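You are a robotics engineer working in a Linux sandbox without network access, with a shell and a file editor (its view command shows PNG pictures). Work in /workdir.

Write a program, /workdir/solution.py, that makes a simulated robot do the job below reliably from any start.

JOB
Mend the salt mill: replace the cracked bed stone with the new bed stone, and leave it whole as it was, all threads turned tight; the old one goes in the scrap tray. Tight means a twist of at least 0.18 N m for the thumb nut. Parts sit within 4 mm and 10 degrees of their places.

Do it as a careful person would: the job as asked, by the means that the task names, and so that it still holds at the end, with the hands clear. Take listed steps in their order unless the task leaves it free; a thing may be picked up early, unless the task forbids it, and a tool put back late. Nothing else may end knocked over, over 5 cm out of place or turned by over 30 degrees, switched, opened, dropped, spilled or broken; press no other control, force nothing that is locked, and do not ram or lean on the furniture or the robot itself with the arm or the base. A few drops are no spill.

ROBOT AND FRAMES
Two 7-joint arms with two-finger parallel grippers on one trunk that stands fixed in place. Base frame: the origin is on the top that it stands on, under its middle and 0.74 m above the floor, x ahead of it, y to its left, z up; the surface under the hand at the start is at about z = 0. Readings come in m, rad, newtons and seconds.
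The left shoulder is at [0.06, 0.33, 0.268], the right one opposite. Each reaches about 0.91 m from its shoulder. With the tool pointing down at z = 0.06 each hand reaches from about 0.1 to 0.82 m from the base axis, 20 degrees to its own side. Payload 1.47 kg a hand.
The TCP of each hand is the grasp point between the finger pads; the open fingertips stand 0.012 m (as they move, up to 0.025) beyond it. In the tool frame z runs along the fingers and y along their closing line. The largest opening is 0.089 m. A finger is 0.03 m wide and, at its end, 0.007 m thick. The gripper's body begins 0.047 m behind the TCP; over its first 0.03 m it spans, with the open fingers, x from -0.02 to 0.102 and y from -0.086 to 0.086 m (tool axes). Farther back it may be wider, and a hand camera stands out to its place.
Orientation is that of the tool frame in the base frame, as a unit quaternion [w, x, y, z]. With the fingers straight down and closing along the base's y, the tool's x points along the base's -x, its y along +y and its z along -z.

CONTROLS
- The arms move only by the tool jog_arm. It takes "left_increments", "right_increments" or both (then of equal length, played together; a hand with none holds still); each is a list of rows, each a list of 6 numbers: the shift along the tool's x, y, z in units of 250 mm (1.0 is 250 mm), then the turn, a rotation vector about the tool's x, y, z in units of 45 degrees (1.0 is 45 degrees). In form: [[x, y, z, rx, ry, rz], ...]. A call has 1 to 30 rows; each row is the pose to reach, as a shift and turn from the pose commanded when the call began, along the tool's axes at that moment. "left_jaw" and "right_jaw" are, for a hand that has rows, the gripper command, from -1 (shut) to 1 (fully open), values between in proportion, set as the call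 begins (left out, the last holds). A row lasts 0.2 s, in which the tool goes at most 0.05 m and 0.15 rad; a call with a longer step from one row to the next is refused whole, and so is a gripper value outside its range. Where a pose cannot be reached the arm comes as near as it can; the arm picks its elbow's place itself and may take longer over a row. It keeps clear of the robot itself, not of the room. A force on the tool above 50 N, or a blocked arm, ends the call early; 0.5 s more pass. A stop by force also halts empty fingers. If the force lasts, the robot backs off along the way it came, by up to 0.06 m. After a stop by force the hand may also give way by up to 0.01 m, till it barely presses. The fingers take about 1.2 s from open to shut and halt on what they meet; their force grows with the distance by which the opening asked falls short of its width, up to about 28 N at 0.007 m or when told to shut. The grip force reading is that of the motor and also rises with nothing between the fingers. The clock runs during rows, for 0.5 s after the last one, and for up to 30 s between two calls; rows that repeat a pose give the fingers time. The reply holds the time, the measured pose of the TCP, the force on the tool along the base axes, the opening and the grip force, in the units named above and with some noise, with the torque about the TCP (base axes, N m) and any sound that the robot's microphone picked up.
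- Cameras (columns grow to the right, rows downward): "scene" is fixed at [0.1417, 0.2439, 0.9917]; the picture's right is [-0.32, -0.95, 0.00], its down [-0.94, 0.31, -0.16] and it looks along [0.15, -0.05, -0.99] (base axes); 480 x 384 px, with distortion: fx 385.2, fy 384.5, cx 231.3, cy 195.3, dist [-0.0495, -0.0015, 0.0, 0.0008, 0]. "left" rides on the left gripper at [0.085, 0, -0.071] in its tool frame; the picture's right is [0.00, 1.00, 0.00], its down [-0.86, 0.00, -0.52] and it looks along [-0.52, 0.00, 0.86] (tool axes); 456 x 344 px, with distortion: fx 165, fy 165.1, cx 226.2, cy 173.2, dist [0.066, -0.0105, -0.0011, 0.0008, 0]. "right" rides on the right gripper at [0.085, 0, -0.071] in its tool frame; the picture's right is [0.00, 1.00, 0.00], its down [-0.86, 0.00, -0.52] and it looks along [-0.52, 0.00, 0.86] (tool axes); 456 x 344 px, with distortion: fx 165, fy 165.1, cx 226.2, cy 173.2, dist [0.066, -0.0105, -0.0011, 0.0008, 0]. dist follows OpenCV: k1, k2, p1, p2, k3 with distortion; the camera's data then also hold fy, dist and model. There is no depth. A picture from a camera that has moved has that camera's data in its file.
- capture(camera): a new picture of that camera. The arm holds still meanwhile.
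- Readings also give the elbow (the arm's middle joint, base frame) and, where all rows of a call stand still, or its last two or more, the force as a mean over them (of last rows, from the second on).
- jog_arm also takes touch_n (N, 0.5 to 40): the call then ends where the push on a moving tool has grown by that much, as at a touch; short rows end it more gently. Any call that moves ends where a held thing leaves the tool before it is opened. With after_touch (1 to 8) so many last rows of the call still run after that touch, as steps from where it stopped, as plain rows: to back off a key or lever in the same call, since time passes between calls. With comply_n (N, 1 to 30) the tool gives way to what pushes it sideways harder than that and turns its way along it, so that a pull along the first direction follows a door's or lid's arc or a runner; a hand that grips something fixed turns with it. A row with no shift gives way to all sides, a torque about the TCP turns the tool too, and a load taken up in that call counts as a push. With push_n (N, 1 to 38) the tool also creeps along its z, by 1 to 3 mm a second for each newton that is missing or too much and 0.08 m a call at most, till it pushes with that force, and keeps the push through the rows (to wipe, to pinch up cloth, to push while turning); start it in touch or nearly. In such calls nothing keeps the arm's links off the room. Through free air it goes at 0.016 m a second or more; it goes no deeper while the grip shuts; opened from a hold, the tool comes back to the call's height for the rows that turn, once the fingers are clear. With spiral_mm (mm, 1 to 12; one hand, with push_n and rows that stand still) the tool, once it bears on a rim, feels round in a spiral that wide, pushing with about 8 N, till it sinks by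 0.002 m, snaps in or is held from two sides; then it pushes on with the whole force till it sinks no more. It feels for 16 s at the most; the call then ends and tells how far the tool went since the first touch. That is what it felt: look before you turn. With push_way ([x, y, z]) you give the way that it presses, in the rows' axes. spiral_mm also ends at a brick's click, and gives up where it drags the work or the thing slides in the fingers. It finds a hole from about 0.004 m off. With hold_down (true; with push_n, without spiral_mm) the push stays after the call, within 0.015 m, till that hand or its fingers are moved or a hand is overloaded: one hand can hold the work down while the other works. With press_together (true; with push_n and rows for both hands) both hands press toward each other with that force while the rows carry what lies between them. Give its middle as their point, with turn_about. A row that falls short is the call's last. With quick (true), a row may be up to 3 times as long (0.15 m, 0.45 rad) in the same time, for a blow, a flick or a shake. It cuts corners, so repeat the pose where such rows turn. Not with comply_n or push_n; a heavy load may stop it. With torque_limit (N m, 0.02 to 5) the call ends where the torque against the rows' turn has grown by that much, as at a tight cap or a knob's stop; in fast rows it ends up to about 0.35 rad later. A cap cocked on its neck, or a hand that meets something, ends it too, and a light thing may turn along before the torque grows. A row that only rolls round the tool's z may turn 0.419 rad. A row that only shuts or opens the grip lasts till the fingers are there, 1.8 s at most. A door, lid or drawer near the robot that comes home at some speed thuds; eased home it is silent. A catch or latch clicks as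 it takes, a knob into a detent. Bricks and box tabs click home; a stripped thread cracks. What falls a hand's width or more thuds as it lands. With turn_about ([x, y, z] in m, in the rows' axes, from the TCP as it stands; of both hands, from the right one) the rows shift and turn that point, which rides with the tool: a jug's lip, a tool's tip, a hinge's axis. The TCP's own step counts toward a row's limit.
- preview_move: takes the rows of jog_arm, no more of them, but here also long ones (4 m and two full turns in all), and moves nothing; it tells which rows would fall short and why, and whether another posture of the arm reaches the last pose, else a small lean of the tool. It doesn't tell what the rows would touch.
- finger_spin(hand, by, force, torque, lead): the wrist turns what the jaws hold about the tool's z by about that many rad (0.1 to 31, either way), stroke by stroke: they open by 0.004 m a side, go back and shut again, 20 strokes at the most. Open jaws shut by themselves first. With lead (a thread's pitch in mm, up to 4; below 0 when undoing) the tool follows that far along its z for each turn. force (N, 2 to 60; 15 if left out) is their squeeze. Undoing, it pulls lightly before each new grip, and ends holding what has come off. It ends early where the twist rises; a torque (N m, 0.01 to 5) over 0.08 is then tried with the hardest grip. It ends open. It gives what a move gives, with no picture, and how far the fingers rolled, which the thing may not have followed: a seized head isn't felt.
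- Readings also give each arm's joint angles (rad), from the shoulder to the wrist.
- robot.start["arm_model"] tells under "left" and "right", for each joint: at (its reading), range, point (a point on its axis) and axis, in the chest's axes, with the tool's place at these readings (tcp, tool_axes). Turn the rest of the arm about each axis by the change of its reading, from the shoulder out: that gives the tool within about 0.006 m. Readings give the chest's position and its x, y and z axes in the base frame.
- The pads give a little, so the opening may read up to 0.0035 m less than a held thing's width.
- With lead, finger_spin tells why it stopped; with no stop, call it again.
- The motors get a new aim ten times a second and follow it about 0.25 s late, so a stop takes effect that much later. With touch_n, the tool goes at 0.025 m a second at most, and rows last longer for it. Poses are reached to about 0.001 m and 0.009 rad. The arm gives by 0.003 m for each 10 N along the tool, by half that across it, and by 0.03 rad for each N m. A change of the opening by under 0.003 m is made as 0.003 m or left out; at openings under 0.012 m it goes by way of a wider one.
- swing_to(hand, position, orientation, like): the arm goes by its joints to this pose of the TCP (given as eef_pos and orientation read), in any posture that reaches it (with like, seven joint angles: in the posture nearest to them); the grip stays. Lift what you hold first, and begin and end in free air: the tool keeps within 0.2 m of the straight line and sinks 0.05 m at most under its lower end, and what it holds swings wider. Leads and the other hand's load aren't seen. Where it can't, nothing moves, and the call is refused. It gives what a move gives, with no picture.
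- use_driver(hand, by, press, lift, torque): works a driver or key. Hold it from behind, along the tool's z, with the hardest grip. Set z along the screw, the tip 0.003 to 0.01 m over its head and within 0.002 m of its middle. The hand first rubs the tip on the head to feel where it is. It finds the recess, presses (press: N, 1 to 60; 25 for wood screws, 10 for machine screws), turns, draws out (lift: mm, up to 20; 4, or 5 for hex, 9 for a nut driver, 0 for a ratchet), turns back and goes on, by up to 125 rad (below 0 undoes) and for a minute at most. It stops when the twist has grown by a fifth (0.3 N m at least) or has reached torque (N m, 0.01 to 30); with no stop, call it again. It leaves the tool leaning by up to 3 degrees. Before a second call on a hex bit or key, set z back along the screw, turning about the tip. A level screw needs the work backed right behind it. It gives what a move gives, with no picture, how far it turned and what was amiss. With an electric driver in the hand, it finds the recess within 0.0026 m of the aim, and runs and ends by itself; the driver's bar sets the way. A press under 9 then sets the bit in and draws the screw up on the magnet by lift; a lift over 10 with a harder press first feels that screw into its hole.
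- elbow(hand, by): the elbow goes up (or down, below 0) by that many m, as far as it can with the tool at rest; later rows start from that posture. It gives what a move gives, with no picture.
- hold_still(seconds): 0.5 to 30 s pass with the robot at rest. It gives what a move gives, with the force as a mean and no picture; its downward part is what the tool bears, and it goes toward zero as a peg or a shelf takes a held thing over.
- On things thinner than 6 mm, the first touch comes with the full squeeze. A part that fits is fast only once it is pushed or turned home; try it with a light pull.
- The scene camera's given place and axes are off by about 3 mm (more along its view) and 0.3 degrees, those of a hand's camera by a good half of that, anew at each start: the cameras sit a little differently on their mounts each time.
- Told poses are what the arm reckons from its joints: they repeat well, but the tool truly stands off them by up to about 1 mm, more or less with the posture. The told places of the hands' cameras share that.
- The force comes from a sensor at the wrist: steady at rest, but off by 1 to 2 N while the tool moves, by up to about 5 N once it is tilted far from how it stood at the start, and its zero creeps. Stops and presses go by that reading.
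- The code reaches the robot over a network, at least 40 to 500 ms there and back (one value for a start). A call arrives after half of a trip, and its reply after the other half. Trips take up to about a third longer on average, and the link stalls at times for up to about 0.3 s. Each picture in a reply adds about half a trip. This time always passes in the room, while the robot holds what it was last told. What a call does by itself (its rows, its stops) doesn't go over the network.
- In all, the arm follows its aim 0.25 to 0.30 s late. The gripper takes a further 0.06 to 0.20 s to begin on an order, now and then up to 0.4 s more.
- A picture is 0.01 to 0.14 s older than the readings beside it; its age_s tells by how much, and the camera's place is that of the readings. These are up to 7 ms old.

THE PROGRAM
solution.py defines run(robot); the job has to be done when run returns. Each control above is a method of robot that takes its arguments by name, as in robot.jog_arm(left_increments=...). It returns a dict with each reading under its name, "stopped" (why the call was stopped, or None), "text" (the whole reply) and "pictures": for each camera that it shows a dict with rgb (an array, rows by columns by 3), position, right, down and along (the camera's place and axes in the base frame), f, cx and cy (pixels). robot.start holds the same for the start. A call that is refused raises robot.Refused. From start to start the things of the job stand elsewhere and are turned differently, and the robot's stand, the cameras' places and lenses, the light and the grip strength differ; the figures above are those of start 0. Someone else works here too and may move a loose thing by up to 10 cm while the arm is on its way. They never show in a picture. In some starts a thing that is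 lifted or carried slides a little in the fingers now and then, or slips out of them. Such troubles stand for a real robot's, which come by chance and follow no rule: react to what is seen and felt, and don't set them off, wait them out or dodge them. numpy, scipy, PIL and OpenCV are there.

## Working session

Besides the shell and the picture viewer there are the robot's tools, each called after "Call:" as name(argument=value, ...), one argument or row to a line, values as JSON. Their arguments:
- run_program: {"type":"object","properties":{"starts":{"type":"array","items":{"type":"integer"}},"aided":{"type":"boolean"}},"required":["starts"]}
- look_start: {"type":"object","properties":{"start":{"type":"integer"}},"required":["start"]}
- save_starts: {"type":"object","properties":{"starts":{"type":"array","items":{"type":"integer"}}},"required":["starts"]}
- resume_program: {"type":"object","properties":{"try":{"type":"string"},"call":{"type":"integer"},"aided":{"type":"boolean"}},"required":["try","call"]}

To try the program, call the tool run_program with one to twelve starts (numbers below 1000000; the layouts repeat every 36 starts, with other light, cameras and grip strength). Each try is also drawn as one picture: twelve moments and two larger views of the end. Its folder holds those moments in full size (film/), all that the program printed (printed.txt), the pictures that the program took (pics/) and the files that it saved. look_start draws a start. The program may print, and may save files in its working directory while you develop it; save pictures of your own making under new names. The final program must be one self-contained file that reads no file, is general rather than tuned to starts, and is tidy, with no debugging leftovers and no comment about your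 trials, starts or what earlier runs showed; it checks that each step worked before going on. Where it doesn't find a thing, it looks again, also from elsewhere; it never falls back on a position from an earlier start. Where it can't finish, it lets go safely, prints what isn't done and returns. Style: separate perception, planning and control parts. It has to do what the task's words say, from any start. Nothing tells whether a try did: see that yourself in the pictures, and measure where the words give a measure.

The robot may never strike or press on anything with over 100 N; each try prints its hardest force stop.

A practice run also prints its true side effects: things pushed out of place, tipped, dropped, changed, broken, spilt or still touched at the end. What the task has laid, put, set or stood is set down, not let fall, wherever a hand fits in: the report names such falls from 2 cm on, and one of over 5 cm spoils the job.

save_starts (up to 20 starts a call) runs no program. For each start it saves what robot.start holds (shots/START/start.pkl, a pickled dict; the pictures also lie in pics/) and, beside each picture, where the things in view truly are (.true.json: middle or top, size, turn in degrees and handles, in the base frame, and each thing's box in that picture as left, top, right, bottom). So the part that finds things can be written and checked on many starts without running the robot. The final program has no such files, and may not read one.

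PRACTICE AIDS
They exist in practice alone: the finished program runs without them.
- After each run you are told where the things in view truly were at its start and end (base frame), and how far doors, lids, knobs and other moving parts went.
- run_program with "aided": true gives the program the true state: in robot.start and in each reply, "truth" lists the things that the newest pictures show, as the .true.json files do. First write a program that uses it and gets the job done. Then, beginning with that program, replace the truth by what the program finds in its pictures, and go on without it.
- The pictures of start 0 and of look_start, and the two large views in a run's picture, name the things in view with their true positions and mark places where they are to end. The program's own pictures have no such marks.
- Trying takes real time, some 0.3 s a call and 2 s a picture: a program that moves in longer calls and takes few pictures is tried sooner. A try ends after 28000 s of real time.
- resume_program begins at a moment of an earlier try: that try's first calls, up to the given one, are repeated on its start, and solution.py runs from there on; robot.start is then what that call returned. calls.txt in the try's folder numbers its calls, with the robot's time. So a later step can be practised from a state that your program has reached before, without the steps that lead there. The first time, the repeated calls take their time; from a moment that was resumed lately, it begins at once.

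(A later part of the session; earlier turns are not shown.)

```bash
cd /workdir; cat src/c_plan.py
```

```text
# =============================================================================================
# Planning: where a hand can stand, and how it gets there without touching anything
# =============================================================================================


class Chain:
    """One arm's kinematics, for many postures at once."""
    LOCKED_SHOULDER = 0.55     # an upright upper arm, swivelled by a right angle, cannot follow a jog

    def __init__(self, model, chest):
        self.zero = np.array(model['at'])
        self.points = np.array(model['point']) + chest
        self.axes = np.array(model['axis']) / np.linalg.norm(model['axis'], axis=1, keepdims=True)
        self.tcp = np.array(model['tcp']) + chest
        self.tool = np.array(model['tool_axes']).T
        self.low, self.high = np.array(model['range']).T
        self.low[3], self.low[5] = 0.48, 0.15      # keeps off a straight elbow and a straight wrist
        self.foot = self.points[0, :2]

    def forward(self, q):
        """TCP, tool axes, and each joint's point and axis."""
        turn, shift = np.tile(np.eye(3), (len(q), 1, 1)), np.zeros((len(q), 3))
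        points, axes = [], []
        for i in range(7):
            points.append(turn @ self.points[i] + shift)
            axes.append(turn @ self.axes[i])
            turn = turn @ Rotation.from_rotvec(np.outer(q[:, i] - self.zero[i], self.axes[i])).as_matrix()
            shift = points[-1] - turn @ self.points[i]
        return turn @ self.tcp + shift, turn @ self.tool, np.stack(points, 1), np.stack(axes, 1)

    def solve(self, q, poses, steps, keep_swivel=False):
        """Least joint motion toward the poses, as the robot's own jog makes it. Also what is left."""
        q, wanted = np.array(q, float), attitude(poses)
        for _ in range(steps):
            tcp, tool, points, axes = self.forward(q)
            twist = Rotation.from_matrix(wanted @ tool.transpose(0, 2, 1)).as_rotvec()
            error = np.hstack([poses[:, :3] - tcp, 0.3 * twist])
            jacobian = np.concatenate([np.cross(axes, tcp[:, None] - points), 0.3 * axes], 2)
            if keep_swivel:
                jacobian[:, 2] = 0
            normal = jacobian.transpose(0, 2, 1) @ jacobian + 1e-5 * np.eye(6)
            step = (jacobian @ np.linalg.solve(normal, error[..., None]))[..., 0]
            q += step * np.minimum(1, 0.5 / (np.abs(step).max(1, keepdims=True) + 1e-9))
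        return q, np.linalg.norm(error, axis=1)

    def track(self, q, paths):
        """The postures along paths (N, steps, 5); NaN from where a path is lost."""
        postures, lost = [], np.zeros(len(paths), bool)
        q = np.broadcast_to(q, (len(paths), 7))
        for poses in paths.transpose(1, 0, 2):
            q, left = self.solve(q, poses, 4)
            lost |= (left > 0.002) | (np.hypot(np.sin(q[:, 1]), np.cos(q[:, 2])) < self.LOCKED_SHOULDER)
            postures.append(np.where(lost[:, None], np.nan, q))
        return np.stack(postures, 1)

    def postures(self, poses):
        """Elbow-up postures (swivels, N, 7) that reach the poses; NaN where there is none."""
        offset = poses[:, :2] - self.foot
        seed = np.tile([0.0, 0.0, 0.0, 2.2, 0.0, 1.0, 0.0], (len(poses), 1))
        seed[:, 0] = np.arctan2(offset[:, 1], offset[:, 0]) * self.axes[0, 2]
        found = [self.solve(seed, poses, 20, keep_swivel=True)]
        for way in (0.45, -0.45):
            q = found[0][0]
            for _ in range(3):
                found.append(self.solve(q + way * np.eye(7)[2], poses, 6, keep_swivel=True))
                q = found[-1][0]
        q = np.array([np.where(left[:, None] < 0.002, q, np.nan) for q, left in found])
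        q[..., 6] = wrap(q[..., 6])
        return q

    def balls(self, q, hand):
        """Balls (x, y, z, radius) that cover the arm from its upper link on; the hand's come last."""
        tcp, tool, points, axes = self.forward(q)
        shoulder, upper, elbow, wrist, flange = (points[:, i] for i in (0, 2, 3, 5, 6))
        forearm = axes[:, 4] * np.sign(np.sum(axes[:, 4] * (wrist - elbow), 1, keepdims=True))
        links = [(shoulder - 0.06 * axes[:, 1], 0.06), (0.7 * shoulder + 0.3 * upper - 0.05 * axes[:, 1], 0.06),
                 (0.35 * shoulder + 0.65 * upper, 0.065), (elbow, 0.08)]
        links += [(wrist - back * forearm, 0.06) for back in (0.27, 0.18, 0.09, 0.0)]
        links += [(flange - back * tool[:, :, 2], 0.05) for back in (0.097, 0.03)]
        centres = np.concatenate([np.stack([centre for centre, _ in links], 1),
                                  tcp[:, None] + hand[:, :3] @ tool.transpose(0, 2, 1)], 1)
        radii = np.r_[[radius for _, radius in links], hand[:, 3]]
        return np.concatenate([centres, np.broadcast_to(radii[:, None], centres.shape[:2] + (1,))], 2)


def hand_balls(gap):
    """Balls that cover a hand, in the tool's frame."""
    tip, half = fingertip(gap), gap / 2
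    balls = [(0, 0, -0.17, 0.045), (0.088, 0, -0.075, 0.022), (0.055, 0, -0.1, 0.02), (-0.04, 0, -0.12, 0.025)]
    for side in (1, -1):
        balls += [(x, side * (half + 0.004), tip - 0.004, 0.005) for x in (0.011, -0.011)]
        balls += [(0, side * (half + 0.006), tip - 0.028, 0.017), (0, side * (half + 0.02), tip - 0.06, 0.022),
                  (0, side * 0.025, -0.09, 0.04), (0, side * 0.015, -0.125, 0.042)]
    return np.array(balls)


def solid(place, top, ahead=0.0, half=(0.0, 0.0), radius=0.0):
    """An upright box with rounded corners, or a post, that stands on the table."""
    x, y, _, yaw = place[:4]
    return x + ahead * np.cos(yaw), y + ahead * np.sin(yaw), yaw, *half, radius, top


def distance_to(solids, balls):
    """The gaps (..., balls, solids) between balls and solids."""
    x, y, yaw, long, wide, radius, top = np.array(solids, np.float32).T
    bx, by, bz, size = np.moveaxis(balls.astype(np.float32), -1, 0)[..., None]
    along = np.abs((bx - x) * np.cos(yaw) + (by - y) * np.sin(yaw)) - long
    across = np.abs((by - y) * np.cos(yaw) - (bx - x) * np.sin(yaw)) - wide
    flat = np.hypot(np.maximum(along, 0), np.maximum(across, 0)) - radius
    return np.hypot(np.maximum(flat, 0), np.maximum(bz - top, 0)) - size


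class Room:
    """What is known to stand about, and where."""

    def __init__(self):
        self.feet = []             # of the arms
        self.mill = self.tray = self.leaflet = None
        self.places = {}           # of the parts that are not in a hand
        self.let_go_at = None      # the place where a part last left the fingers
        self.resting_arm = None    # its balls
        self.table = None          # a grid of (x, y, distance from clutter and from the table's edge)

    def is_on_axis(self, place):
        return self.mill is not None and np.linalg.norm(place[:2] - self.mill[:2]) < 0.012

    def is_mounted(self, part):
        return part in self.places and self.is_on_axis(self.places[part])

    def is_seated(self, part):
        if not self.is_mounted(part):
            return False
        error = self.places[part] - at_height(self.mill, part.seat)
        return abs(error[2]) < 0.006 and (part is not CRANK or abs(wrap(error[3])) < np.radians(10))

    def is_scrapped(self, part):
        if part not in self.places:
            return False
        offset = (self.places[part] - self.tray)[:3] @ turn_z(self.tray[3])
        return np.abs(offset[:2]).max() < TRAY_HALF - part.radius + 0.002

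    def ground(self, points):
        """The height of what a thing would lie on, at each of the points."""
        heights = np.zeros(points.shape[:-1])
        for place, half, top in ((self.tray, TRAY_HALF, TRAY_FLOOR), (self.mill, PLATE_HALF, PLATE_TOP), (self.mill, BASE_HALF, BASE_TOP)):
            if place is not None:
                heights = np.where(np.all(np.abs((points - place[:3]) @ turn_z(place[3]))[..., :2] < half, -1), top, heights)
        return heights

    def clutter_gap(self, balls):
        """The least gap between those of the balls (..., balls, 4) that hang low and any clutter."""
        if self.table is None:
            return np.inf
        cells = np.clip((balls[..., :2] - self.table[0, 0, :2]) / CELL + 0.5, 0, len(self.table) - 1).astype(int)
        gaps = self.table[cells[..., 0], cells[..., 1], 2] - balls[..., 3]
        return np.where(balls[..., 2] - balls[..., 3] < CLUTTER_TOP, gaps, np.inf).min(-1)

    def fixed_balls(self):
        """Balls that cover the robot's trunk and the feet of its arms."""
        feet = [(*foot, z, 0.06) for foot in self.feet for z in np.arange(0.02, 0.3, 0.06)]
        mast = [(-0.25 * (z - 0.11), 0, z, 0.018) for z in np.arange(0.14, 0.9, 0.03)]
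        return np.array([(0, 0, 0.03, 0.04), *((x, 0, 0.1, 0.028) for x in (0.05, 0.0, -0.04, -0.08)), *mast, *feet])

    def solids(self, ignore=()):
        """All solids but those of the things named; 'mill' takes in the parts that are on it."""
        origin = np.zeros(4)
        solids = [solid(origin, 0.07, radius=0.05), solid(origin, 0.115, -0.02, (0.09, 0.026))]
        solids += [solid(origin, z + 0.06, -0.25 * (z - 0.11), radius=0.025) for z in np.arange(0.14, 0.9, 0.1)]
        if self.mill is not None and 'mill' not in ignore:
            solids += [solid(self.mill, 0.008, half=PLATE_HALF), solid(self.mill, 0.03, half=(BASE_HALF, BASE_HALF)),
                       solid(self.mill[:4] - [0, 0, 0, np.pi / 2], 0.02, BASE_HALF, (0.022, 0.04)),
                       solid(self.mill, SPINDLE_TOP, radius=0.008)]
        if self.tray is not None and 'tray' not in ignore:
            solids.append(solid(self.tray, TRAY_RIM, half=(TRAY_HALF, TRAY_HALF)))
        if self.leaflet is not None:
            solids += self.leaflet_and_wall()
        for part, place in self.places.items():
            if part in ignore or 'mill' in ignore and self.is_mounted(part):
                continue
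            if lean_of(place) > LEVEL:
                solids += [solid((x, y, 0, 0), z + radius, radius=radius) for *middle, radius in part.balls
                           for x, y, z in placed(np.array([middle]), place)]
                continue
            solids.append(solid(place, place[2] + part.height, radius=part.radius))
            if part is CRANK:
                solids += [solid(place, place[2] + part.height, KNOB_REACH / 2, (KNOB_REACH / 2, 0.007)),
                           solid(place, place[2] + KNOB_TOP, KNOB_REACH, radius=KNOB_RADIUS)]
        return solids

    def leaflet_and_wall(self):
        """The leaflet as a stair. The wall runs square to the mill, somewhere behind the leaflet."""
        steps = 16
        solids = []
        for k in range(steps):
            front = LEAFLET_LEAN * k / steps
            solids.append(solid(self.leaflet, LEAFLET_HIGH * (k + 1) / steps, (front + LEAFLET_DEEP) / 2,
                                ((LEAFLET_DEEP - front) / 2, LEAFLET_HALF), 0.004))
        square = self.leaflet[3] if self.mill is None else self.mill[3]
        askew = wrap(4 * (self.leaflet[3] - square)) / 4
        behind = LEAFLET_DEEP * np.cos(askew) + LEAFLET_HALF * abs(np.sin(askew))
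        return solids + [solid(self.leaflet[:4] - [0, 0, 0, askew], 2.0, behind + 1.0, (1.0, 3.0))]

    def clearance(self, balls, ignore=()):
        """The least gap between an arm's balls (..., balls, 4) and anything else, the robot's own feet too."""
        gap = distance_to(self.solids(ignore), balls).min((-1, -2))
        columns = [solid((*foot, 0, 0), 0.32, radius=0.055) for foot in self.feet]
        gap = np.minimum(gap, distance_to(columns, balls[..., 8:, :]).min((-1, -2)))
        apart = np.linalg.norm(balls[..., None, :3] - self.resting_arm[:, :3], axis=-1)
        return np.minimum(gap, (apart - balls[..., None, 3] - self.resting_arm[:, 3] - 0.02).min((-1, -2)))


def grasp_poses(part, place, yaws=None, offset=None):
    """Hand poses that hold a part at a place. offset: the part from the TCP, along the hand's bearing."""
    if yaws is None:
        yaws = [place[3]] if part is CRANK else place[3] + np.arange(24) * np.pi / 12
    if offset is None:
        offset = [-part.grip_ahead, 0.0, -part.grip_up]
    yaws = np.array(yaws, float)
    return np.column_stack([place[:3] - turn_z(yaws) @ offset, yaws, np.full(len(yaws), part.tilt)])


def righting_tilt(place, poses):
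    """How far a hand that grips a part in these poses would have to lean to hold it upright."""
    up = axes_of(place)[:, 2]
    toward_camera = -turn_z(poses[..., 3])[..., 0] @ up
    return wrap(np.arctan2(toward_camera, up[2]) + poses[..., 4] - np.pi / 4) + np.pi / 4


def is_endwise(place, poses):
    """Whether the fingers close along a part's axis in these poses."""
    return np.abs(attitude(poses)[..., 1] @ axes_of(place)[:, 2]) > 0.7


def taking_poses(part, place, yaws=None):
    """Hand poses that take a part as it lies. One that lies over is taken by its barrel, or by its two ends."""
    if lean_of(place) < LEVEL:
        return grasp_poses(part, place, None if part is CRANK else yaws)

    def poses_about(middle, yaws, width, depth, behind):
        """depth, behind: of the middle, from the fingertips and from the pads' centre line."""
        poses = grasp_poses(part, np.r_[placed(middle[None], place)[0], place[3:]], yaws, np.zeros(3))
        poses = np.vstack([poses * [1, 1, 1, 1, 0] + [0, 0, 0, 0, tilt] for tilt in (-0.175, 0.0, 0.175)])
        poses[:, :3] -= attitude(poses) @ [-behind, 0.0, fingertip(width) - min(depth, poses[0, 2] - 0.006)]
        return poses
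    up, (middle, radius) = axes_of(place)[:, 2], part.barrel
    if lean_of(place) < np.pi - LEVEL:
        yaws = np.arctan2(up[1], up[0]) + np.array([0, np.pi])
    poses = poses_about(middle, yaws, 2 * radius, min(radius / 2, 0.012), 0.007)
    if part is CRANK or abs(up[2]) > 0.35:
        return poses
    return np.vstack([poses, poses_about(SHAPES[part].middle, yaws + np.pi / 2, part.height, 0.028 - radius, 0.0)])


@dataclass
class Way:
    """A way to a pose over a target: jogged along a path, and then, if need be, swung to a pose."""
    cost: float
    target: np.ndarray
    path: np.ndarray
    posture: np.ndarray        # at its end
    swing: np.ndarray = None


class Planner:
    """Chooses poses, postures and paths for one arm."""
    LEAST_GAP, EASY_GAP = 0.004, 0.045
    SWING_COST = 2.5

    def __init__(self, chain, room):
        self.chain, self.room = chain, room
        self.barred = np.zeros((0, 5))     # poses that the arm has turned out not to reach

    def bar(self, pose):
        self.barred = np.vstack([self.barred, pose])

    def strain(self, q, hand, ignore=()):
        """0 for postures (..., 7) with room to spare, more near things or joint limits, inf where barred."""
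        flat = q.reshape(-1, 7)
        margin = np.minimum(flat - self.chain.low, self.chain.high - flat) - [0.05, 0.05, 0.05, 0.02, 0.05, 0.05, 0.1]
        fit = margin.min(1) > 0
        strain = np.full(len(flat), np.inf)
        if fit.any():
            balls = self.chain.balls(flat[fit], hand)
            gap = self.room.clearance(balls, ignore)
            tight = 3 * np.maximum(0, 1 - gap / self.EASY_GAP) + 1.5 * np.maximum(0, 1 - margin[fit].min(1) / 0.2)
            tight += 4 * np.maximum(0, 1 - self.room.clutter_gap(balls[:, -len(hand):]) / 0.02)
            strain[fit] = np.where(gap > self.LEAST_GAP, tight, np.inf)
        return strain.reshape(q.shape[:-1])

    def stances(self, targets, hover, hand, ignore=()):
        """For each target, the cost and posture of the best stance that can also rise to the hover height."""
        q = self.chain.postures(targets)
        cost = self.strain(q, hand, ignore) + 0.6 * np.abs(np.nan_to_num(q[..., 2]))
        apart = targets[:, None] - self.barred
        failures = np.sum(np.hypot(np.linalg.norm(apart[..., :2], axis=2) / 0.03, wrap(apart[..., 3]) / 0.35) < 1, 1)
        cost += np.where(failures < 2, 5.0 * failures, np.inf)
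        swivel, which = np.nonzero(np.isfinite(cost))
        if len(which):
            rise = np.linspace(targets[which], at_height(targets[which], hover), 3, axis=1)[:, 1:]
            cost[swivel, which] += 0.3 * self.strain(self.chain.track(q[swivel, which], rise), hand, ignore).max(1)
        return cost.min(0), q[cost.argmin(0), np.arange(len(targets))]

    def effort(self, resting_arm):
        """What the whole job would cost this arm, with the other one resting so."""
        room = self.room
        other, room.resting_arm = room.resting_arm, resting_arm
        grips = [(part, place, 'mill' if room.is_mounted(part) else part) for part, place in room.places.items()]
        total = 0.0
        for part, place, ignore in grips + [(OLD_STONE, room.tray, 'tray')]:
            cost, _ = self.stances(grasp_poses(part, place), part.hover, hand_balls(part.opening), [ignore])
            total += min(cost.min(), 100.0 if ignore == 'mill' else 10.0)
        room.resting_arm = other
        return total + 6 * abs(np.linalg.norm(room.mill[:2] - self.chain.foot) - 0.4)

    def spin_range(self, q, pose, hand):
        """How far the hand can turn about the vertical over the mill: clockwise (below 0), and the other way."""
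        step = np.array([-0.25, 0.25])
        paths = pose + np.multiply.outer(np.outer(step, np.arange(1, 26)), np.eye(5)[3])
        free = self.strain(self.chain.track(q, paths), hand, ['mill']) < 2.8
        return step * np.cumprod(free, 1).sum(1)

    def ways(self, q, pose, targets, hover, hand, ignore=(), extra_cost=0.0):
        """Ways from the present posture to the hover height over any of the targets, the best first."""
        cost, postures = self.stances(targets, hover, hand, ignore)
        extra_cost = np.broadcast_to(extra_cost, cost.shape)
        rank = cost + extra_cost + 0.2 * np.abs(np.nan_to_num(postures[:, 6]) - q[6])
        best = [i for i in np.argsort(rank)[:10] if np.isfinite(rank[i])]
        if not best:
            return []
        ways = self.jogged_ways(q, pose, targets[best], hover, hand, ignore, extra_cost[best])
        for i in best[:4]:
            ways += self.swung_ways(q, pose, targets[i], postures[i], hover, hand, rank[i])
        return sorted(ways, key=lambda way: way.cost)

    def jogged_ways(self, q, pose, targets, hover, hand, ignore, extra_cost):
        share = np.linspace(0, 1, 13)
        slope = max(pose[2], hover) * (1 - share) + hover * share
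        profiles = [slope, slope + 0.08 * np.sin(np.pi * share), np.maximum(slope, 0.26), np.maximum(slope, 0.36)]
        paths, extra = [], []
        for target, more in zip(targets, extra_cost):
            turn = wrap(target[3] - pose[3])
            for turn, heights, curved in product((turn, turn - np.copysign(2 * np.pi, turn)), profiles, (False, True)):
                paths.append(self.path(pose, np.r_[target[:3], pose[3] + turn, target[4]], heights, hover, curved))
                extra.append(more)
        paths = np.array(paths)
        postures = self.chain.track(q, paths)
        on_way = self.strain(postures[:, 2:-2], hand).max(1)
        at_end = self.strain(postures[:, -2:], hand, ignore).max(1)
        steps = np.abs(np.diff(paths, axis=1))
        seconds = np.maximum(np.linalg.norm(steps[..., :3], axis=2) / 0.22, steps[..., 3:].max(2) / 0.7).sum(1)
        swivel = np.nan_to_num(postures[:, -1, 2])
        cost = at_end + 0.5 * on_way + 0.12 * seconds + 2 * swivel ** 2 + extra
        best = {*np.argsort(cost)[:8], *np.argsort(cost + 100 * paths[..., 2].max(1))[:4]}       # and the best low ones
        return [Way(cost[i], paths[i, -1], paths[i, 1:-2], postures[i, -3]) for i in best if np.isfinite(cost[i])]

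    def path(self, start, end, heights, hover, curved):
        """Up, across at these heights (straight, or in an arc about the arm's foot), down to hover, and to the end."""
        across = at_height(np.linspace(start, end, len(heights)), heights)
        if curved:
            first, last = (complex(*(pose[:2] - self.chain.foot)) for pose in (start, end))
            arc = first * (last / first) ** np.linspace(0, 1, len(across))
            across[:, :2] = self.chain.foot + np.column_stack([arc.real, arc.imag])
        over = at_height(end, hover)
        return np.vstack([start, (start + across[0]) / 2, across, (across[-1] + over) / 2, over, (over + end) / 2, end])

    def swung_ways(self, q, pose, target, posture, hover, hand, cost):
        """A change of posture, made high up if it can be, because the tool's path is then the robot's own."""
        levels = np.array([0.36, 0.28, 0.22, 0.0])
        firsts = at_height(np.tile(pose, (4, 1)), np.maximum(levels, pose[2]))
        lasts = at_height(np.tile(target, (4, 1)), np.maximum(levels, hover))
        rises = self.chain.track(q, np.linspace(pose, firsts, 5, axis=1))[:, -1]
        rises[firsts[:, 2] == pose[2]] = q
        ends = self.chain.track(posture, np.linspace(target, lasts, 5, axis=1))[:, -1]
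        strain = self.strain(np.linspace(rises[:, None], ends[None], 14)[1:], hand).max(0)
        lowness = 6 * np.maximum(0, 0.3 - firsts[:, 2, None]) + 6 * np.maximum(0, 0.3 - lasts[:, 2])
        total = cost + self.SWING_COST + 0.6 * strain + lowness
        i, k = np.unravel_index(np.argmin(total), total.shape)
        return [Way(total[i, k], target, firsts[i, None], ends[k], lasts[k])] if np.isfinite(total[i, k]) else []

    def detours(self, q, pose, target, hand):
        """Ways to roomy poses, high up and at some distance, from which a target may be easier to get to."""
        toward = np.arctan2(*((pose[:2] + target[:2]) / 2 - self.chain.foot)[::-1])
        stops = np.array([[*(self.chain.foot + radius * turn_z(toward + aside)[:2, 0]), 0.3, yaw, 0.0] for radius, aside, yaw
                          in product((0.3, 0.45), np.linspace(-1, 1, 5), pose[3] + np.arange(6) * np.pi / 3)])
        stops = stops[np.linalg.norm(stops[:, :3] - pose[:3], axis=1) > 0.05]
        return self.ways(q, pose, stops, 0.3, hand, extra_cost=4 * np.linalg.norm(stops[:, :2] - target[:2], axis=1))

    def ways_to_rest(self, q, pose, other_foot):
        """Ways up, in and round the arm's foot, to postures that leave the work and the other arm free."""
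        bearing = np.arctan2(*(pose[:2] - self.chain.foot)[::-1])
        top, share = at_height(pose, 0.40), np.linspace(0, 1, 14)
        paths = []
        for sweep, radius, turn in product(np.radians(np.arange(-160, 161, 20)), (0.2, 0.3, 0.42), (-1.5, 0.0, 1.5)):
            arc = np.outer(share, [0, 0, 0, sweep + turn, -pose[4]]) + top
            arc[:, :2] = self.chain.foot + radius * turn_z(bearing + sweep * share)[:, :2, 0]
            paths.append(np.vstack([np.linspace(pose, arc[0], 5)[1:-1], arc]))
        paths, hand = np.array(paths), hand_balls(FULL_OPENING)
        postures = self.chain.track(q, paths)
        on_way = self.strain(postures[:, 1:], hand).max(1) + 0.3 * np.abs(postures[:, -1] - q).max(1)
        free = np.isfinite(on_way)
        paths, reached, on_way = paths[free], postures[free, -1], on_way[free]
        loose = [place for part, place in self.room.places.items() if not self.room.is_mounted(part)]
        work = [solid(place, 0.6) for place in (self.room.mill, self.room.mill, self.room.tray, *loose, (*other_foot, 0, 0))]
        ways = []
        for swivel in (0.0, 1.2, -1.2, 2.2, -2.2) if len(paths) else ():     # turns the shoulder's housing aside
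            last, left = self.chain.solve(reached + swivel * np.array([-1, 0, 1, 0, 0, 0, 0]), paths[:, -1], 12, True)
            gaps = distance_to(work, self.chain.balls(last, hand))
            cost = on_way + self.strain(np.linspace(reached, last, 6), hand).max(0) + np.where(left < 0.002, 0, np.inf)
            cost += 20 * np.maximum(0, 0.4 - gaps[:, 8:].min((1, 2))) + 40 * np.maximum(0, 0.18 - gaps[:, :8, :-1].min(1)).sum(1).clip(0, 0.3)
            ways += [Way(cost[i] + 1.5 * bool(swivel), paths[i, -1], paths[i], last[i], paths[i, -1] if swivel else None)
                     for i in np.argsort(cost)[:4] if np.isfinite(cost[i])]
        return sorted(ways, key=lambda way: way.cost)

    def way_out(self, part, middle):
        """A short shift along the table that takes a part clear of other things, and toward the arm's easy reach."""
        shifts = 0.05 * turn_z(np.arange(16) * np.pi / 8)[:, :, 0]
        probes = np.insert((middle * [1, 1, 0] + np.multiply.outer([0.3, 1.0], shifts)), 3, part.radius, axis=2)
        gaps = distance_to(self.room.solids([part]), probes).min(2).clip(None, 0.06)
        reach = np.abs(np.linalg.norm(probes[1, :, :2] - self.chain.foot, axis=1) - 0.42)
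        return shifts[np.argmax([3, 1] @ gaps - 0.5 * reach + np.minimum(self.room.clutter_gap(probes[1, :, None]), 0.1)), :2]

    def spots(self, part, taker_foot, tried):
        """Points of bare table where a part can wait without being in the way, and their costs: less near the mill.

        taker_foot: of the arm that will fetch it. tried: points that are not to be used again.
        """
        size, points = part.footprint, self.room.table[::2, ::2].reshape(-1, 3)
        points = points[points[:, 2] > size + 0.03]
        for middle, least, most in [(self.chain.foot, 0.25, 0.66), (taker_foot, 0.25, 0.66), *((spot, 0.03, 9) for spot in tried)]:
            reach = np.linalg.norm(points[:, :2] - middle, axis=1)
            points = points[(reach > least) & (reach < most)]
        xy = points[:, :2]
        probes = np.column_stack([xy, np.zeros(len(xy)), np.full(len(xy), size)])
        gap = distance_to(self.room.solids([part]), probes).min(1)
        cost = np.linalg.norm(xy - self.room.mill[:2], axis=1) + 5 * np.maximum(0, 0.075 - gap)
        cost += 3 * np.maximum(0, 0.14 - points[:, 2])
        cost += 3 * np.maximum(0, 0.34 - np.linalg.norm(xy[:, None] - self.room.feet, axis=2).min(1))
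        if NEW_STONE in self.room.places and not self.room.is_mounted(NEW_STONE):       # a leaning hand needs room
            cost += 3 * np.maximum(0, 0.13 + size - np.linalg.norm(xy - self.room.places[NEW_STONE][:2], axis=1))
        chosen = []
        for i in np.argsort(cost):
            if gap[i] > 0.03 and len(chosen) < 30 and np.all(np.linalg.norm(xy[i] - xy[chosen], axis=1) > 0.045):
                chosen.append(i)
        return xy[chosen], 8 * cost[chosen]
```

```bash
cd /workdir; sed -n 1,400p src/d_control.py
```

```text
# =============================================================================================
# Control: the arms' moves, and the steps of the job
# =============================================================================================


class Mishap(Exception):
    """A step went wrong; a fresh attempt may mend it."""


class OutOfReach(Mishap):
    """The working arm can't do what is needed; the other one may."""


class Arm:
    """One arm's readings and its plain moves."""
    STEP, TURN, ROLL = 0.045, 0.135, 0.40      # in a row: shift, turn, and turn about the tool's own axis

    def __init__(self, robot, side, room):
        self.robot, self.side, self.room = robot, side, room
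        self.chain = Chain(robot.start['arm_model'][side], np.array(robot.start['chest position']))
        self.planner = Planner(self.chain, room)
        self.held = None
        self.grasp = None          # the held part's position and axes in the tool's frame
        self.width = None          # of the held part between the pads
        self.tilt = None           # of the hand when it puts the held part down
        self.idle_twist = 0.0      # the wrist's torque about the vertical, as it read before the last grip
        self.askew = False         # whether the held part has to be put down and taken afresh
        self.read(robot.start)
        self.aim = self.position, self.axes        # the pose commanded, which rows are reckoned from

    def read(self, reply):
        self.position = np.array(reply[f'{self.side}_eef_pos'])
        self.axes = Rotation.from_quat(np.roll(reply[f'{self.side}_orientation'], -1)).as_matrix()
        self.q = np.array(reply[f'{self.side}_joint angles'])
        self.gap = reply[f'{self.side}_finger_gap']
        self.twist = reply[f'{self.side}_wrist_torque'][2]

    @property
    def pose(self):
        return pose_of(self.position, self.axes)

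    @property
    def held_place(self):
        position, axes = self.grasp
        return place_of(self.position + self.axes @ position, self.axes @ axes)

    @held_place.setter
    def held_place(self, place):
        self.grasp = (place[:3] - self.position) @ self.axes, self.axes.T @ axes_of(place)

    @property
    def hold(self):
        """The held part's place from the TCP and along the hand's bearing, when the hand leans to put it down."""
        return place_of(*(attitude([0, 0, 0, 0, self.tilt]) @ own for own in self.grasp))

    @property
    def depth(self):
        """How far the held part then reaches below the TCP."""
        return -placed(SHAPES[self.held].corners[:, 0], self.hold)[:, 2].min()

    def hand(self, gap=None):
        """Balls that cover the hand and the part in it, in the tool's frame."""
        load = [(*self.grasp[0] + self.grasp[1] @ middle, radius) for *middle, radius in (self.held.balls if self.held else ())]
        return np.vstack([hand_balls(gap or self.gap), *load])

    def balls(self):
        return self.chain.balls(self.q[None], hand_balls(self.gap))[0]

    def order(self, control, **arguments):
        try:
            reply = getattr(self.robot, control)(**arguments)
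        except self.robot.Refused as refusal:
            raise Mishap(f'{control} was refused: {refusal}') from None
        self.read(reply)
        return reply

    def rows(self, poses):
        position, axes = self.aim
        turns = Rotation.from_matrix(axes.T @ attitude(poses)).as_rotvec()
        for before, turn in zip(turns, turns[1:]):
            if np.linalg.norm(turn - before) > np.pi:
                turn *= 1 - 2 * np.pi / (np.linalg.norm(turn) + 1e-9)
        return np.hstack([(poses[:, :3] - position) @ axes / 0.25, turns / (np.pi / 4)])

    def jog(self, rows, opening=None, **options):
        """Plays rows; tells whether they were stopped. Raises if the held part is gone."""
        options[f'{self.side}_increments'] = rows.tolist()
        if opening is not None:
            options[f'{self.side}_jaw'] = float(np.clip(2 * opening / FULL_OPENING - 1, -1, 1))
        stopped = bool(self.order('jog_arm', **options)['stopped'])
        position, axes = self.aim
        self.settle(position + axes @ rows[-1, :3] * 0.25, axes @ Rotation.from_rotvec(rows[-1, 3:] * np.pi / 4).as_matrix())
        if self.held and self.gap < self.width - 0.005:
            part = self.held
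            self.release(part.opening)
            raise Mishap(f'the {part.name} left the fingers')
        return stopped

    def settle(self, position, axes):
        """The pose commanded lies between the one asked for and the one reached, or at the latter after a stop."""
        shift, twist = position - self.position, Rotation.from_matrix(axes @ self.axes.T).as_rotvec()
        self.aim = (self.position + 0.65 * shift * (np.abs(shift) < 0.0015),
                    Rotation.from_rotvec(0.65 * twist * (np.abs(twist).max() < 0.02)).as_matrix() @ self.axes)

    def follow(self, path, opening=None, step=STEP, **options):
        """Goes along poses at an even pace; tells whether it was stopped."""
        path = np.vstack([pose_of(*self.aim), path])
        path[:, 3] = np.unwrap(path[:, 3])
        legs = np.diff(path, axis=0)
        rows = np.maximum(np.linalg.norm(legs[:, :3], axis=1) / step, np.linalg.norm(legs[:, 3:], axis=1) / self.TURN)
        clock = np.r_[0, np.cumsum(rows + 1e-6)]
        ticks = np.linspace(0, clock[-1], int(clock[-1]) + 2)[1:]
        poses = np.column_stack([np.interp(ticks, clock, column) for column in path.T])
        return any(self.jog(self.rows(some), opening, **options) for some in np.array_split(poses, len(poses) // 29 + 1))

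    def is_at(self, pose):
        error = self.pose - pose
        return np.linalg.norm(error[:3]) < 0.003 and max(abs(wrap(error[3])), abs(error[4])) < 0.04

    def arrive(self, pose):
        """Makes up for any lag at the end of a move. The planner is told of a pose that can't be reached."""
        if not self.is_at(pose) and (self.follow(pose, step=0.02) or not self.is_at(pose)):
            self.planner.bar(pose)
            raise Mishap('the arm fell short of a pose')

    def move(self, path, opening=None, step=STEP):
        """Goes through free air."""
        if self.follow(path, opening, step):
            raise Mishap('the arm was stopped on its way')
        self.arrive(np.atleast_2d(path)[-1])

    def feel(self, pose, force=4.0):
        """Goes gently toward a pose; tells whether it touched something."""
        touched = self.follow(pose, step=0.005, touch_n=force)
        if not touched and np.linalg.norm(self.position - pose[:3]) > 0.006:
            self.planner.bar(pose)
            raise Mishap('the arm fell short of a pose')
        return touched

    def rise(self, z, step=STEP):
        if self.position[2] < z - 0.003:
            self.move(at_height(pose_of(*self.aim), z), step=step)

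    def can_follow(self, path):
        try:
            return 'fall short' not in self.robot.preview_move(**{f'{self.side}_increments': self.rows(path).tolist()})['text']
        except self.robot.Refused:
            return False

    def go(self, way, opening=None):
        """Takes a planned way, unless the robot foresees that it can't."""
        if not self.can_follow(np.vstack([way.path, way.target]) if way.swing is None else way.path):
            return False
        self.move(way.path, opening)
        if way.swing is not None:
            try:
                self.order('swing_to', hand=self.side, position=way.swing[:3].tolist(), like=way.posture.tolist(),
                           orientation=np.roll(Rotation.from_matrix(attitude(way.swing)).as_quat(), 1).tolist())
            except Mishap:
                self.planner.bar(way.target)
                raise
            self.settle(way.swing[:3], attitude(way.swing))
            if not self.is_at(way.swing):
                raise Mishap('the arm was stopped on its way')
        return True

    def roll(self, angle, lead=0.0, rate=ROLL, **options):
        """Turns the upright hand anticlockwise, rising by lead for each turn. Gives the angle made, and any stop."""
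        turns = np.linspace(0, angle, int(abs(angle) / rate) + 2)[1:]
        rows = np.outer(turns, [0, 0, -lead / (2 * np.pi) / 0.25, 0, 0, -4 / np.pi])
        q, yaw = self.q, self.pose[3]
        stopped = self.jog(rows, **options)
        roughly = self.chain.forward(q[None])[3][0, :, 2] @ (self.q - q)
        return roughly + wrap(self.pose[3] - yaw - roughly), stopped

    def tighten(self, angle, twist):
        """Turns clockwise in small steps, till the held part bears a twist at rest. Gives the angle made, and whether it does."""
        made = 0.0
        for _ in range(int(angle / 0.06) + 1):
            made += self.roll(-0.06, PITCH)[0]
            if self.twist - self.idle_twist > twist:
                return made, True
        return made, False

    def search_hole(self, force):
        """Presses straight down and feels round until the held part sinks."""
        self.jog(np.zeros((2, 6)), push_n=force, spiral_mm=4, push_way=(-self.aim[1][2]).tolist())
        self.aim = self.position, self.axes

    def grip(self, part, place):
        askew, self.idle_twist = lean_of(place) > LEVEL, self.twist
        middle, width, self.tilt = part.barrel[0], part.width, part.tilt
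        if is_endwise(place, self.pose):
            middle, width, self.tilt = SHAPES[part].middle, part.height, 0.0
        elif askew:
            width, self.tilt = 2 * part.barrel[1], np.clip(righting_tilt(place, self.pose), 0, MOST_TILT)
        self.jog(np.zeros((1, 6)), 0.0)
        if abs(self.gap - width) > 0.0045:
            self.release(part.opening)
            raise Mishap(f'the fingers did not close on the {part.name}')
        self.held, self.width, self.askew, self.held_place = part, self.gap, askew, place
        position, axes = self.grasp
        position[1] = -(axes @ middle)[1]      # the fingers have centred it

    def release(self, opening):
        if self.held:
            self.held, self.room.let_go_at = None, self.held_place
        self.jog(np.zeros((1, 6)), opening)


class Job:
    """The steps of the job. Each checks its own result and raises a Mishap if that is amiss."""
    ATTEMPTS = 7
    TOP_OF_THINGS = 0.07       # the tallest loose thing on the table stays under this height
    THREAD_TURNS = THREAD_LENGTH / PITCH

    def __init__(self, robot):
        self.robot = robot
        self.room = Room()
        self.arm, self.other = (Arm(robot, side, self.room) for side in ('left', 'right'))
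        self.room.feet = [self.arm.chain.foot, self.other.chain.foot]
        self.room.resting_arm = self.other.balls()
        self.eyes = Eyes(self.room)
        self.fitter = None         # the arm that has measured the mill, and so does all work on it
        self.fallen = set()        # parts that may not be upright
        self.overviews = []        # the views that the things were first found in
        self.tried = []            # spots on the table where a part could not be put down
        self.stance = {}           # the hand's yaw that each seat on the mill was emptied with

    def steps(self):
        steps = [('find the things', self.survey), ('measure the mill', self.get_ready)]
        steps += [(f'take the {part.name} off', partial(self.move, part, self.lay_aside))
                  for part in (NUT, CRANK, HOPPER, RUNNER)]
        steps += [(f'scrap the {OLD_STONE.name}', partial(self.move, OLD_STONE, self.scrap))]
        steps += [(f'fit the {part.name}', partial(self.move, part, self.mount)) for part in (NEW_STONE, RUNNER, HOPPER, CRANK)]
        return steps + [(f'screw the {NUT.name} tight', partial(self.move, NUT, self.screw_on)),
                        ('take the hand clear', self.stand_clear)]

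    def attempt(self, step):
        """Does a step, afresh after each mishap; tells whether it is done."""
        for _ in range(self.ATTEMPTS):
            try:
                step()
                return True
            except Mishap as mishap:
                print(f'Mishap: {mishap}.')
                self.back_off()
        return False

    def back_off(self):
        """Straight up, to where the planned ways begin."""
        arm = self.arm
        with suppress(Mishap):
            if arm.held in self.room.places:
                arm.release(NUT.opening)
            arm.rise((arm.held or NUT).hover, step=0.01)

    def give_up(self):
        """Sets down what is held and takes the hand clear."""
        if self.arm.held:
            self.attempt(lambda: self.arm.held and self.lay_aside(self.arm.held))
        if self.arm.held:
            with suppress(Mishap):
                self.arm.feel(at_height(self.arm.pose, 0.02))
                self.arm.release(FULL_OPENING)
        self.attempt(self.stand_clear)

    def stand_clear(self):
        arm = self.arm
        arm.rise(NUT.hover)
        self.take_way(arm.planner.detours(arm.q, arm.pose, arm.pose, arm.hand()))

    # ---- getting about, and looking ---------------------------------------------------------

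    def swap_arms(self):
        self.arm, self.other = self.other, self.arm
        self.room.resting_arm = self.other.balls()

    def take_way(self, ways, opening=None):
        """Takes the first of the ways that the robot can follow, and gives its target; None if there is none."""
        if self.arm.held:          # is carried low if it can be
            ways = sorted(ways, key=lambda way: way.cost + 18 * way.path[:, 2].max())
        return next((way.target for way in ways[:6] if self.arm.go(way, opening)), None)

    def travel(self, targets, hover, ignore=(), extra_cost=0.0, opening=None):
        """Brings the hand to the hover height over the best of the targets, and gives that one."""
        arm = self.arm
        hand = arm.hand(opening)
        for _ in range(4):
            if not np.isfinite(arm.planner.stances(targets, hover, hand, ignore)[0]).any():
                break
            target = self.take_way(arm.planner.ways(arm.q, arm.pose, targets, hover, hand, ignore, extra_cost), opening)
            if target is None:
                self.take_way(arm.planner.detours(arm.q, arm.pose, targets[0], hand))
                continue
            if not arm.is_at(at_height(target, hover)):
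                arm.move(at_height(target, hover))
            if arm.can_follow(target[None]):
                return target
            arm.planner.bar(target)
        raise OutOfReach(f'the {arm.side} arm has no clear way to where it is needed')

    def ways_to_rest(self):
        return self.arm.planner.ways_to_rest(self.arm.q, self.arm.pose, self.other.chain.foot)

    def hand_over(self):
        """Takes the working arm out of the way, and goes on with the other."""
        self.take_way(self.ways_to_rest())
        self.swap_arms()

    def choose_arm(self):
        """Goes on with the arm that has the easier job once the other is out of its way."""
        efforts = []
        for _ in range(2):
            rest = [way.posture for way in self.ways_to_rest()] + [self.arm.q]
            efforts.append(self.other.planner.effort(self.arm.chain.balls(rest[0][None], hand_balls(FULL_OPENING))[0]))
            self.swap_arms()
        if efforts[1] < efforts[0]:
            self.swap_arms()
        self.hand_over()

    def view(self, camera, picture):
        balls = np.vstack([self.arm.balls(), self.other.balls(), self.room.fixed_balls()])
        hand = held = None
        for arm in (self.arm, self.other):
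            if arm.side == camera:
                hand = fingers(arm.gap), place_of(arm.position, arm.axes)
                held = arm.held and (SHAPES[arm.held], arm.held_place)
        return View(picture, self.eyes.errors[camera], balls, hand, held)

    def look(self, camera=None):
        camera = camera or self.arm.side
        return self.view(camera, self.robot.capture(camera=camera)['pictures'][camera])

    def look_round(self, middle):
        """Yields views of the table: of a point from three sides, then of the ground round it."""
        aims = [(middle, self.arm.pose[3] + k * 2 * np.pi / 3 + np.linspace(-0.8, 0.8, 5)) for k in range(3)]
        aims += [(middle + 0.25 * turn_z(k * np.pi / 3)[:2, 0], np.arange(12) * np.pi / 6) for k in range(6)]
        for point, yaws in aims:
            height = 0.38 if self.room.leaflet is None else 0.26
            targets = np.array([[*(point - 0.03 * turn_z(yaw)[:2, 0]), height, yaw, 0.0] for yaw in yaws])
            try:
                self.travel(targets, height, opening=None if self.arm.held else FULL_OPENING)
            except Mishap:
                continue
            yield self.look()

    def survey_views(self):
        """Yields the first pictures, then views all round from where the hands stand, then from farther off."""
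        yield [self.view(camera, picture) for camera, picture in self.robot.start['pictures'].items()]
        for _ in range(2):
            for _ in range(2):
                with suppress(Mishap):
                    self.travel(at_height(self.arm.pose + [[0, 0, 0, 2 * np.pi / 3, 0]], 0.38), 0.38)
                    yield [self.look()]
            self.swap_arms()
        for _ in range(2):
            yield from ([view] for view in self.look_round(self.arm.chain.foot * [1, 0.3] + [0.2, 0]))
            self.swap_arms()

    def survey(self):
        self.overviews = []
        for views in self.survey_views():
            self.overviews += views
            if self.eyes.survey(self.overviews[-3:]):
                return
        raise Mishap('not all things were found')

    def search(self, find, middle):
        """Looks here, and then round about, until find gives a place."""
        for view in chain([self.look()], self.look_round(middle[:2]), map(self.look, ['scene'])):
            place = find(view)
            if place is not None:
                return place
        raise OutOfReach(f'the {self.arm.side} hand has looked all round in vain')

    def get_ready(self):
        """Chooses the arm for the work, and measures the mill and that hand's camera in views from all sides."""
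        room = self.room
        self.choose_arm()
        self.fitter = arm = self.arm
        self.travel(grasp_poses(NUT, room.places[NUT]), NUT.hover, ['mill'], opening=FULL_OPENING)
        self.eyes.put_mill(self.search(lambda view: self.eyes.find_mill([view]), room.mill))
        target = self.travel(grasp_poses(NUT, room.places[NUT]), NUT.hover, ['mill'])
        views = [self.look()]
        arm.move(at_height(target, SPINDLE_TOP + 0.03))
        low, high = arm.planner.spin_range(arm.q, arm.pose, hand_balls(FULL_OPENING))
        angles = (low + high) / 2 + min(high - low, 1.5 * np.pi) * np.linspace(0.5, -0.5, 4)
        for angle in np.diff(angles, prepend=0.0):
            arm.roll(angle)
            views.append(self.look())
        if not self.eyes.calibrate(views):
            raise Mishap('the mill could not be measured')
        self.eyes.map_table(self.overviews + views)

    # ---- taking parts -----------------------------------------------------------------------

    def find(self, part, view, near):
        return (self.eyes.find_fallen if part in self.fallen else self.eyes.find)(part, view, near)
```

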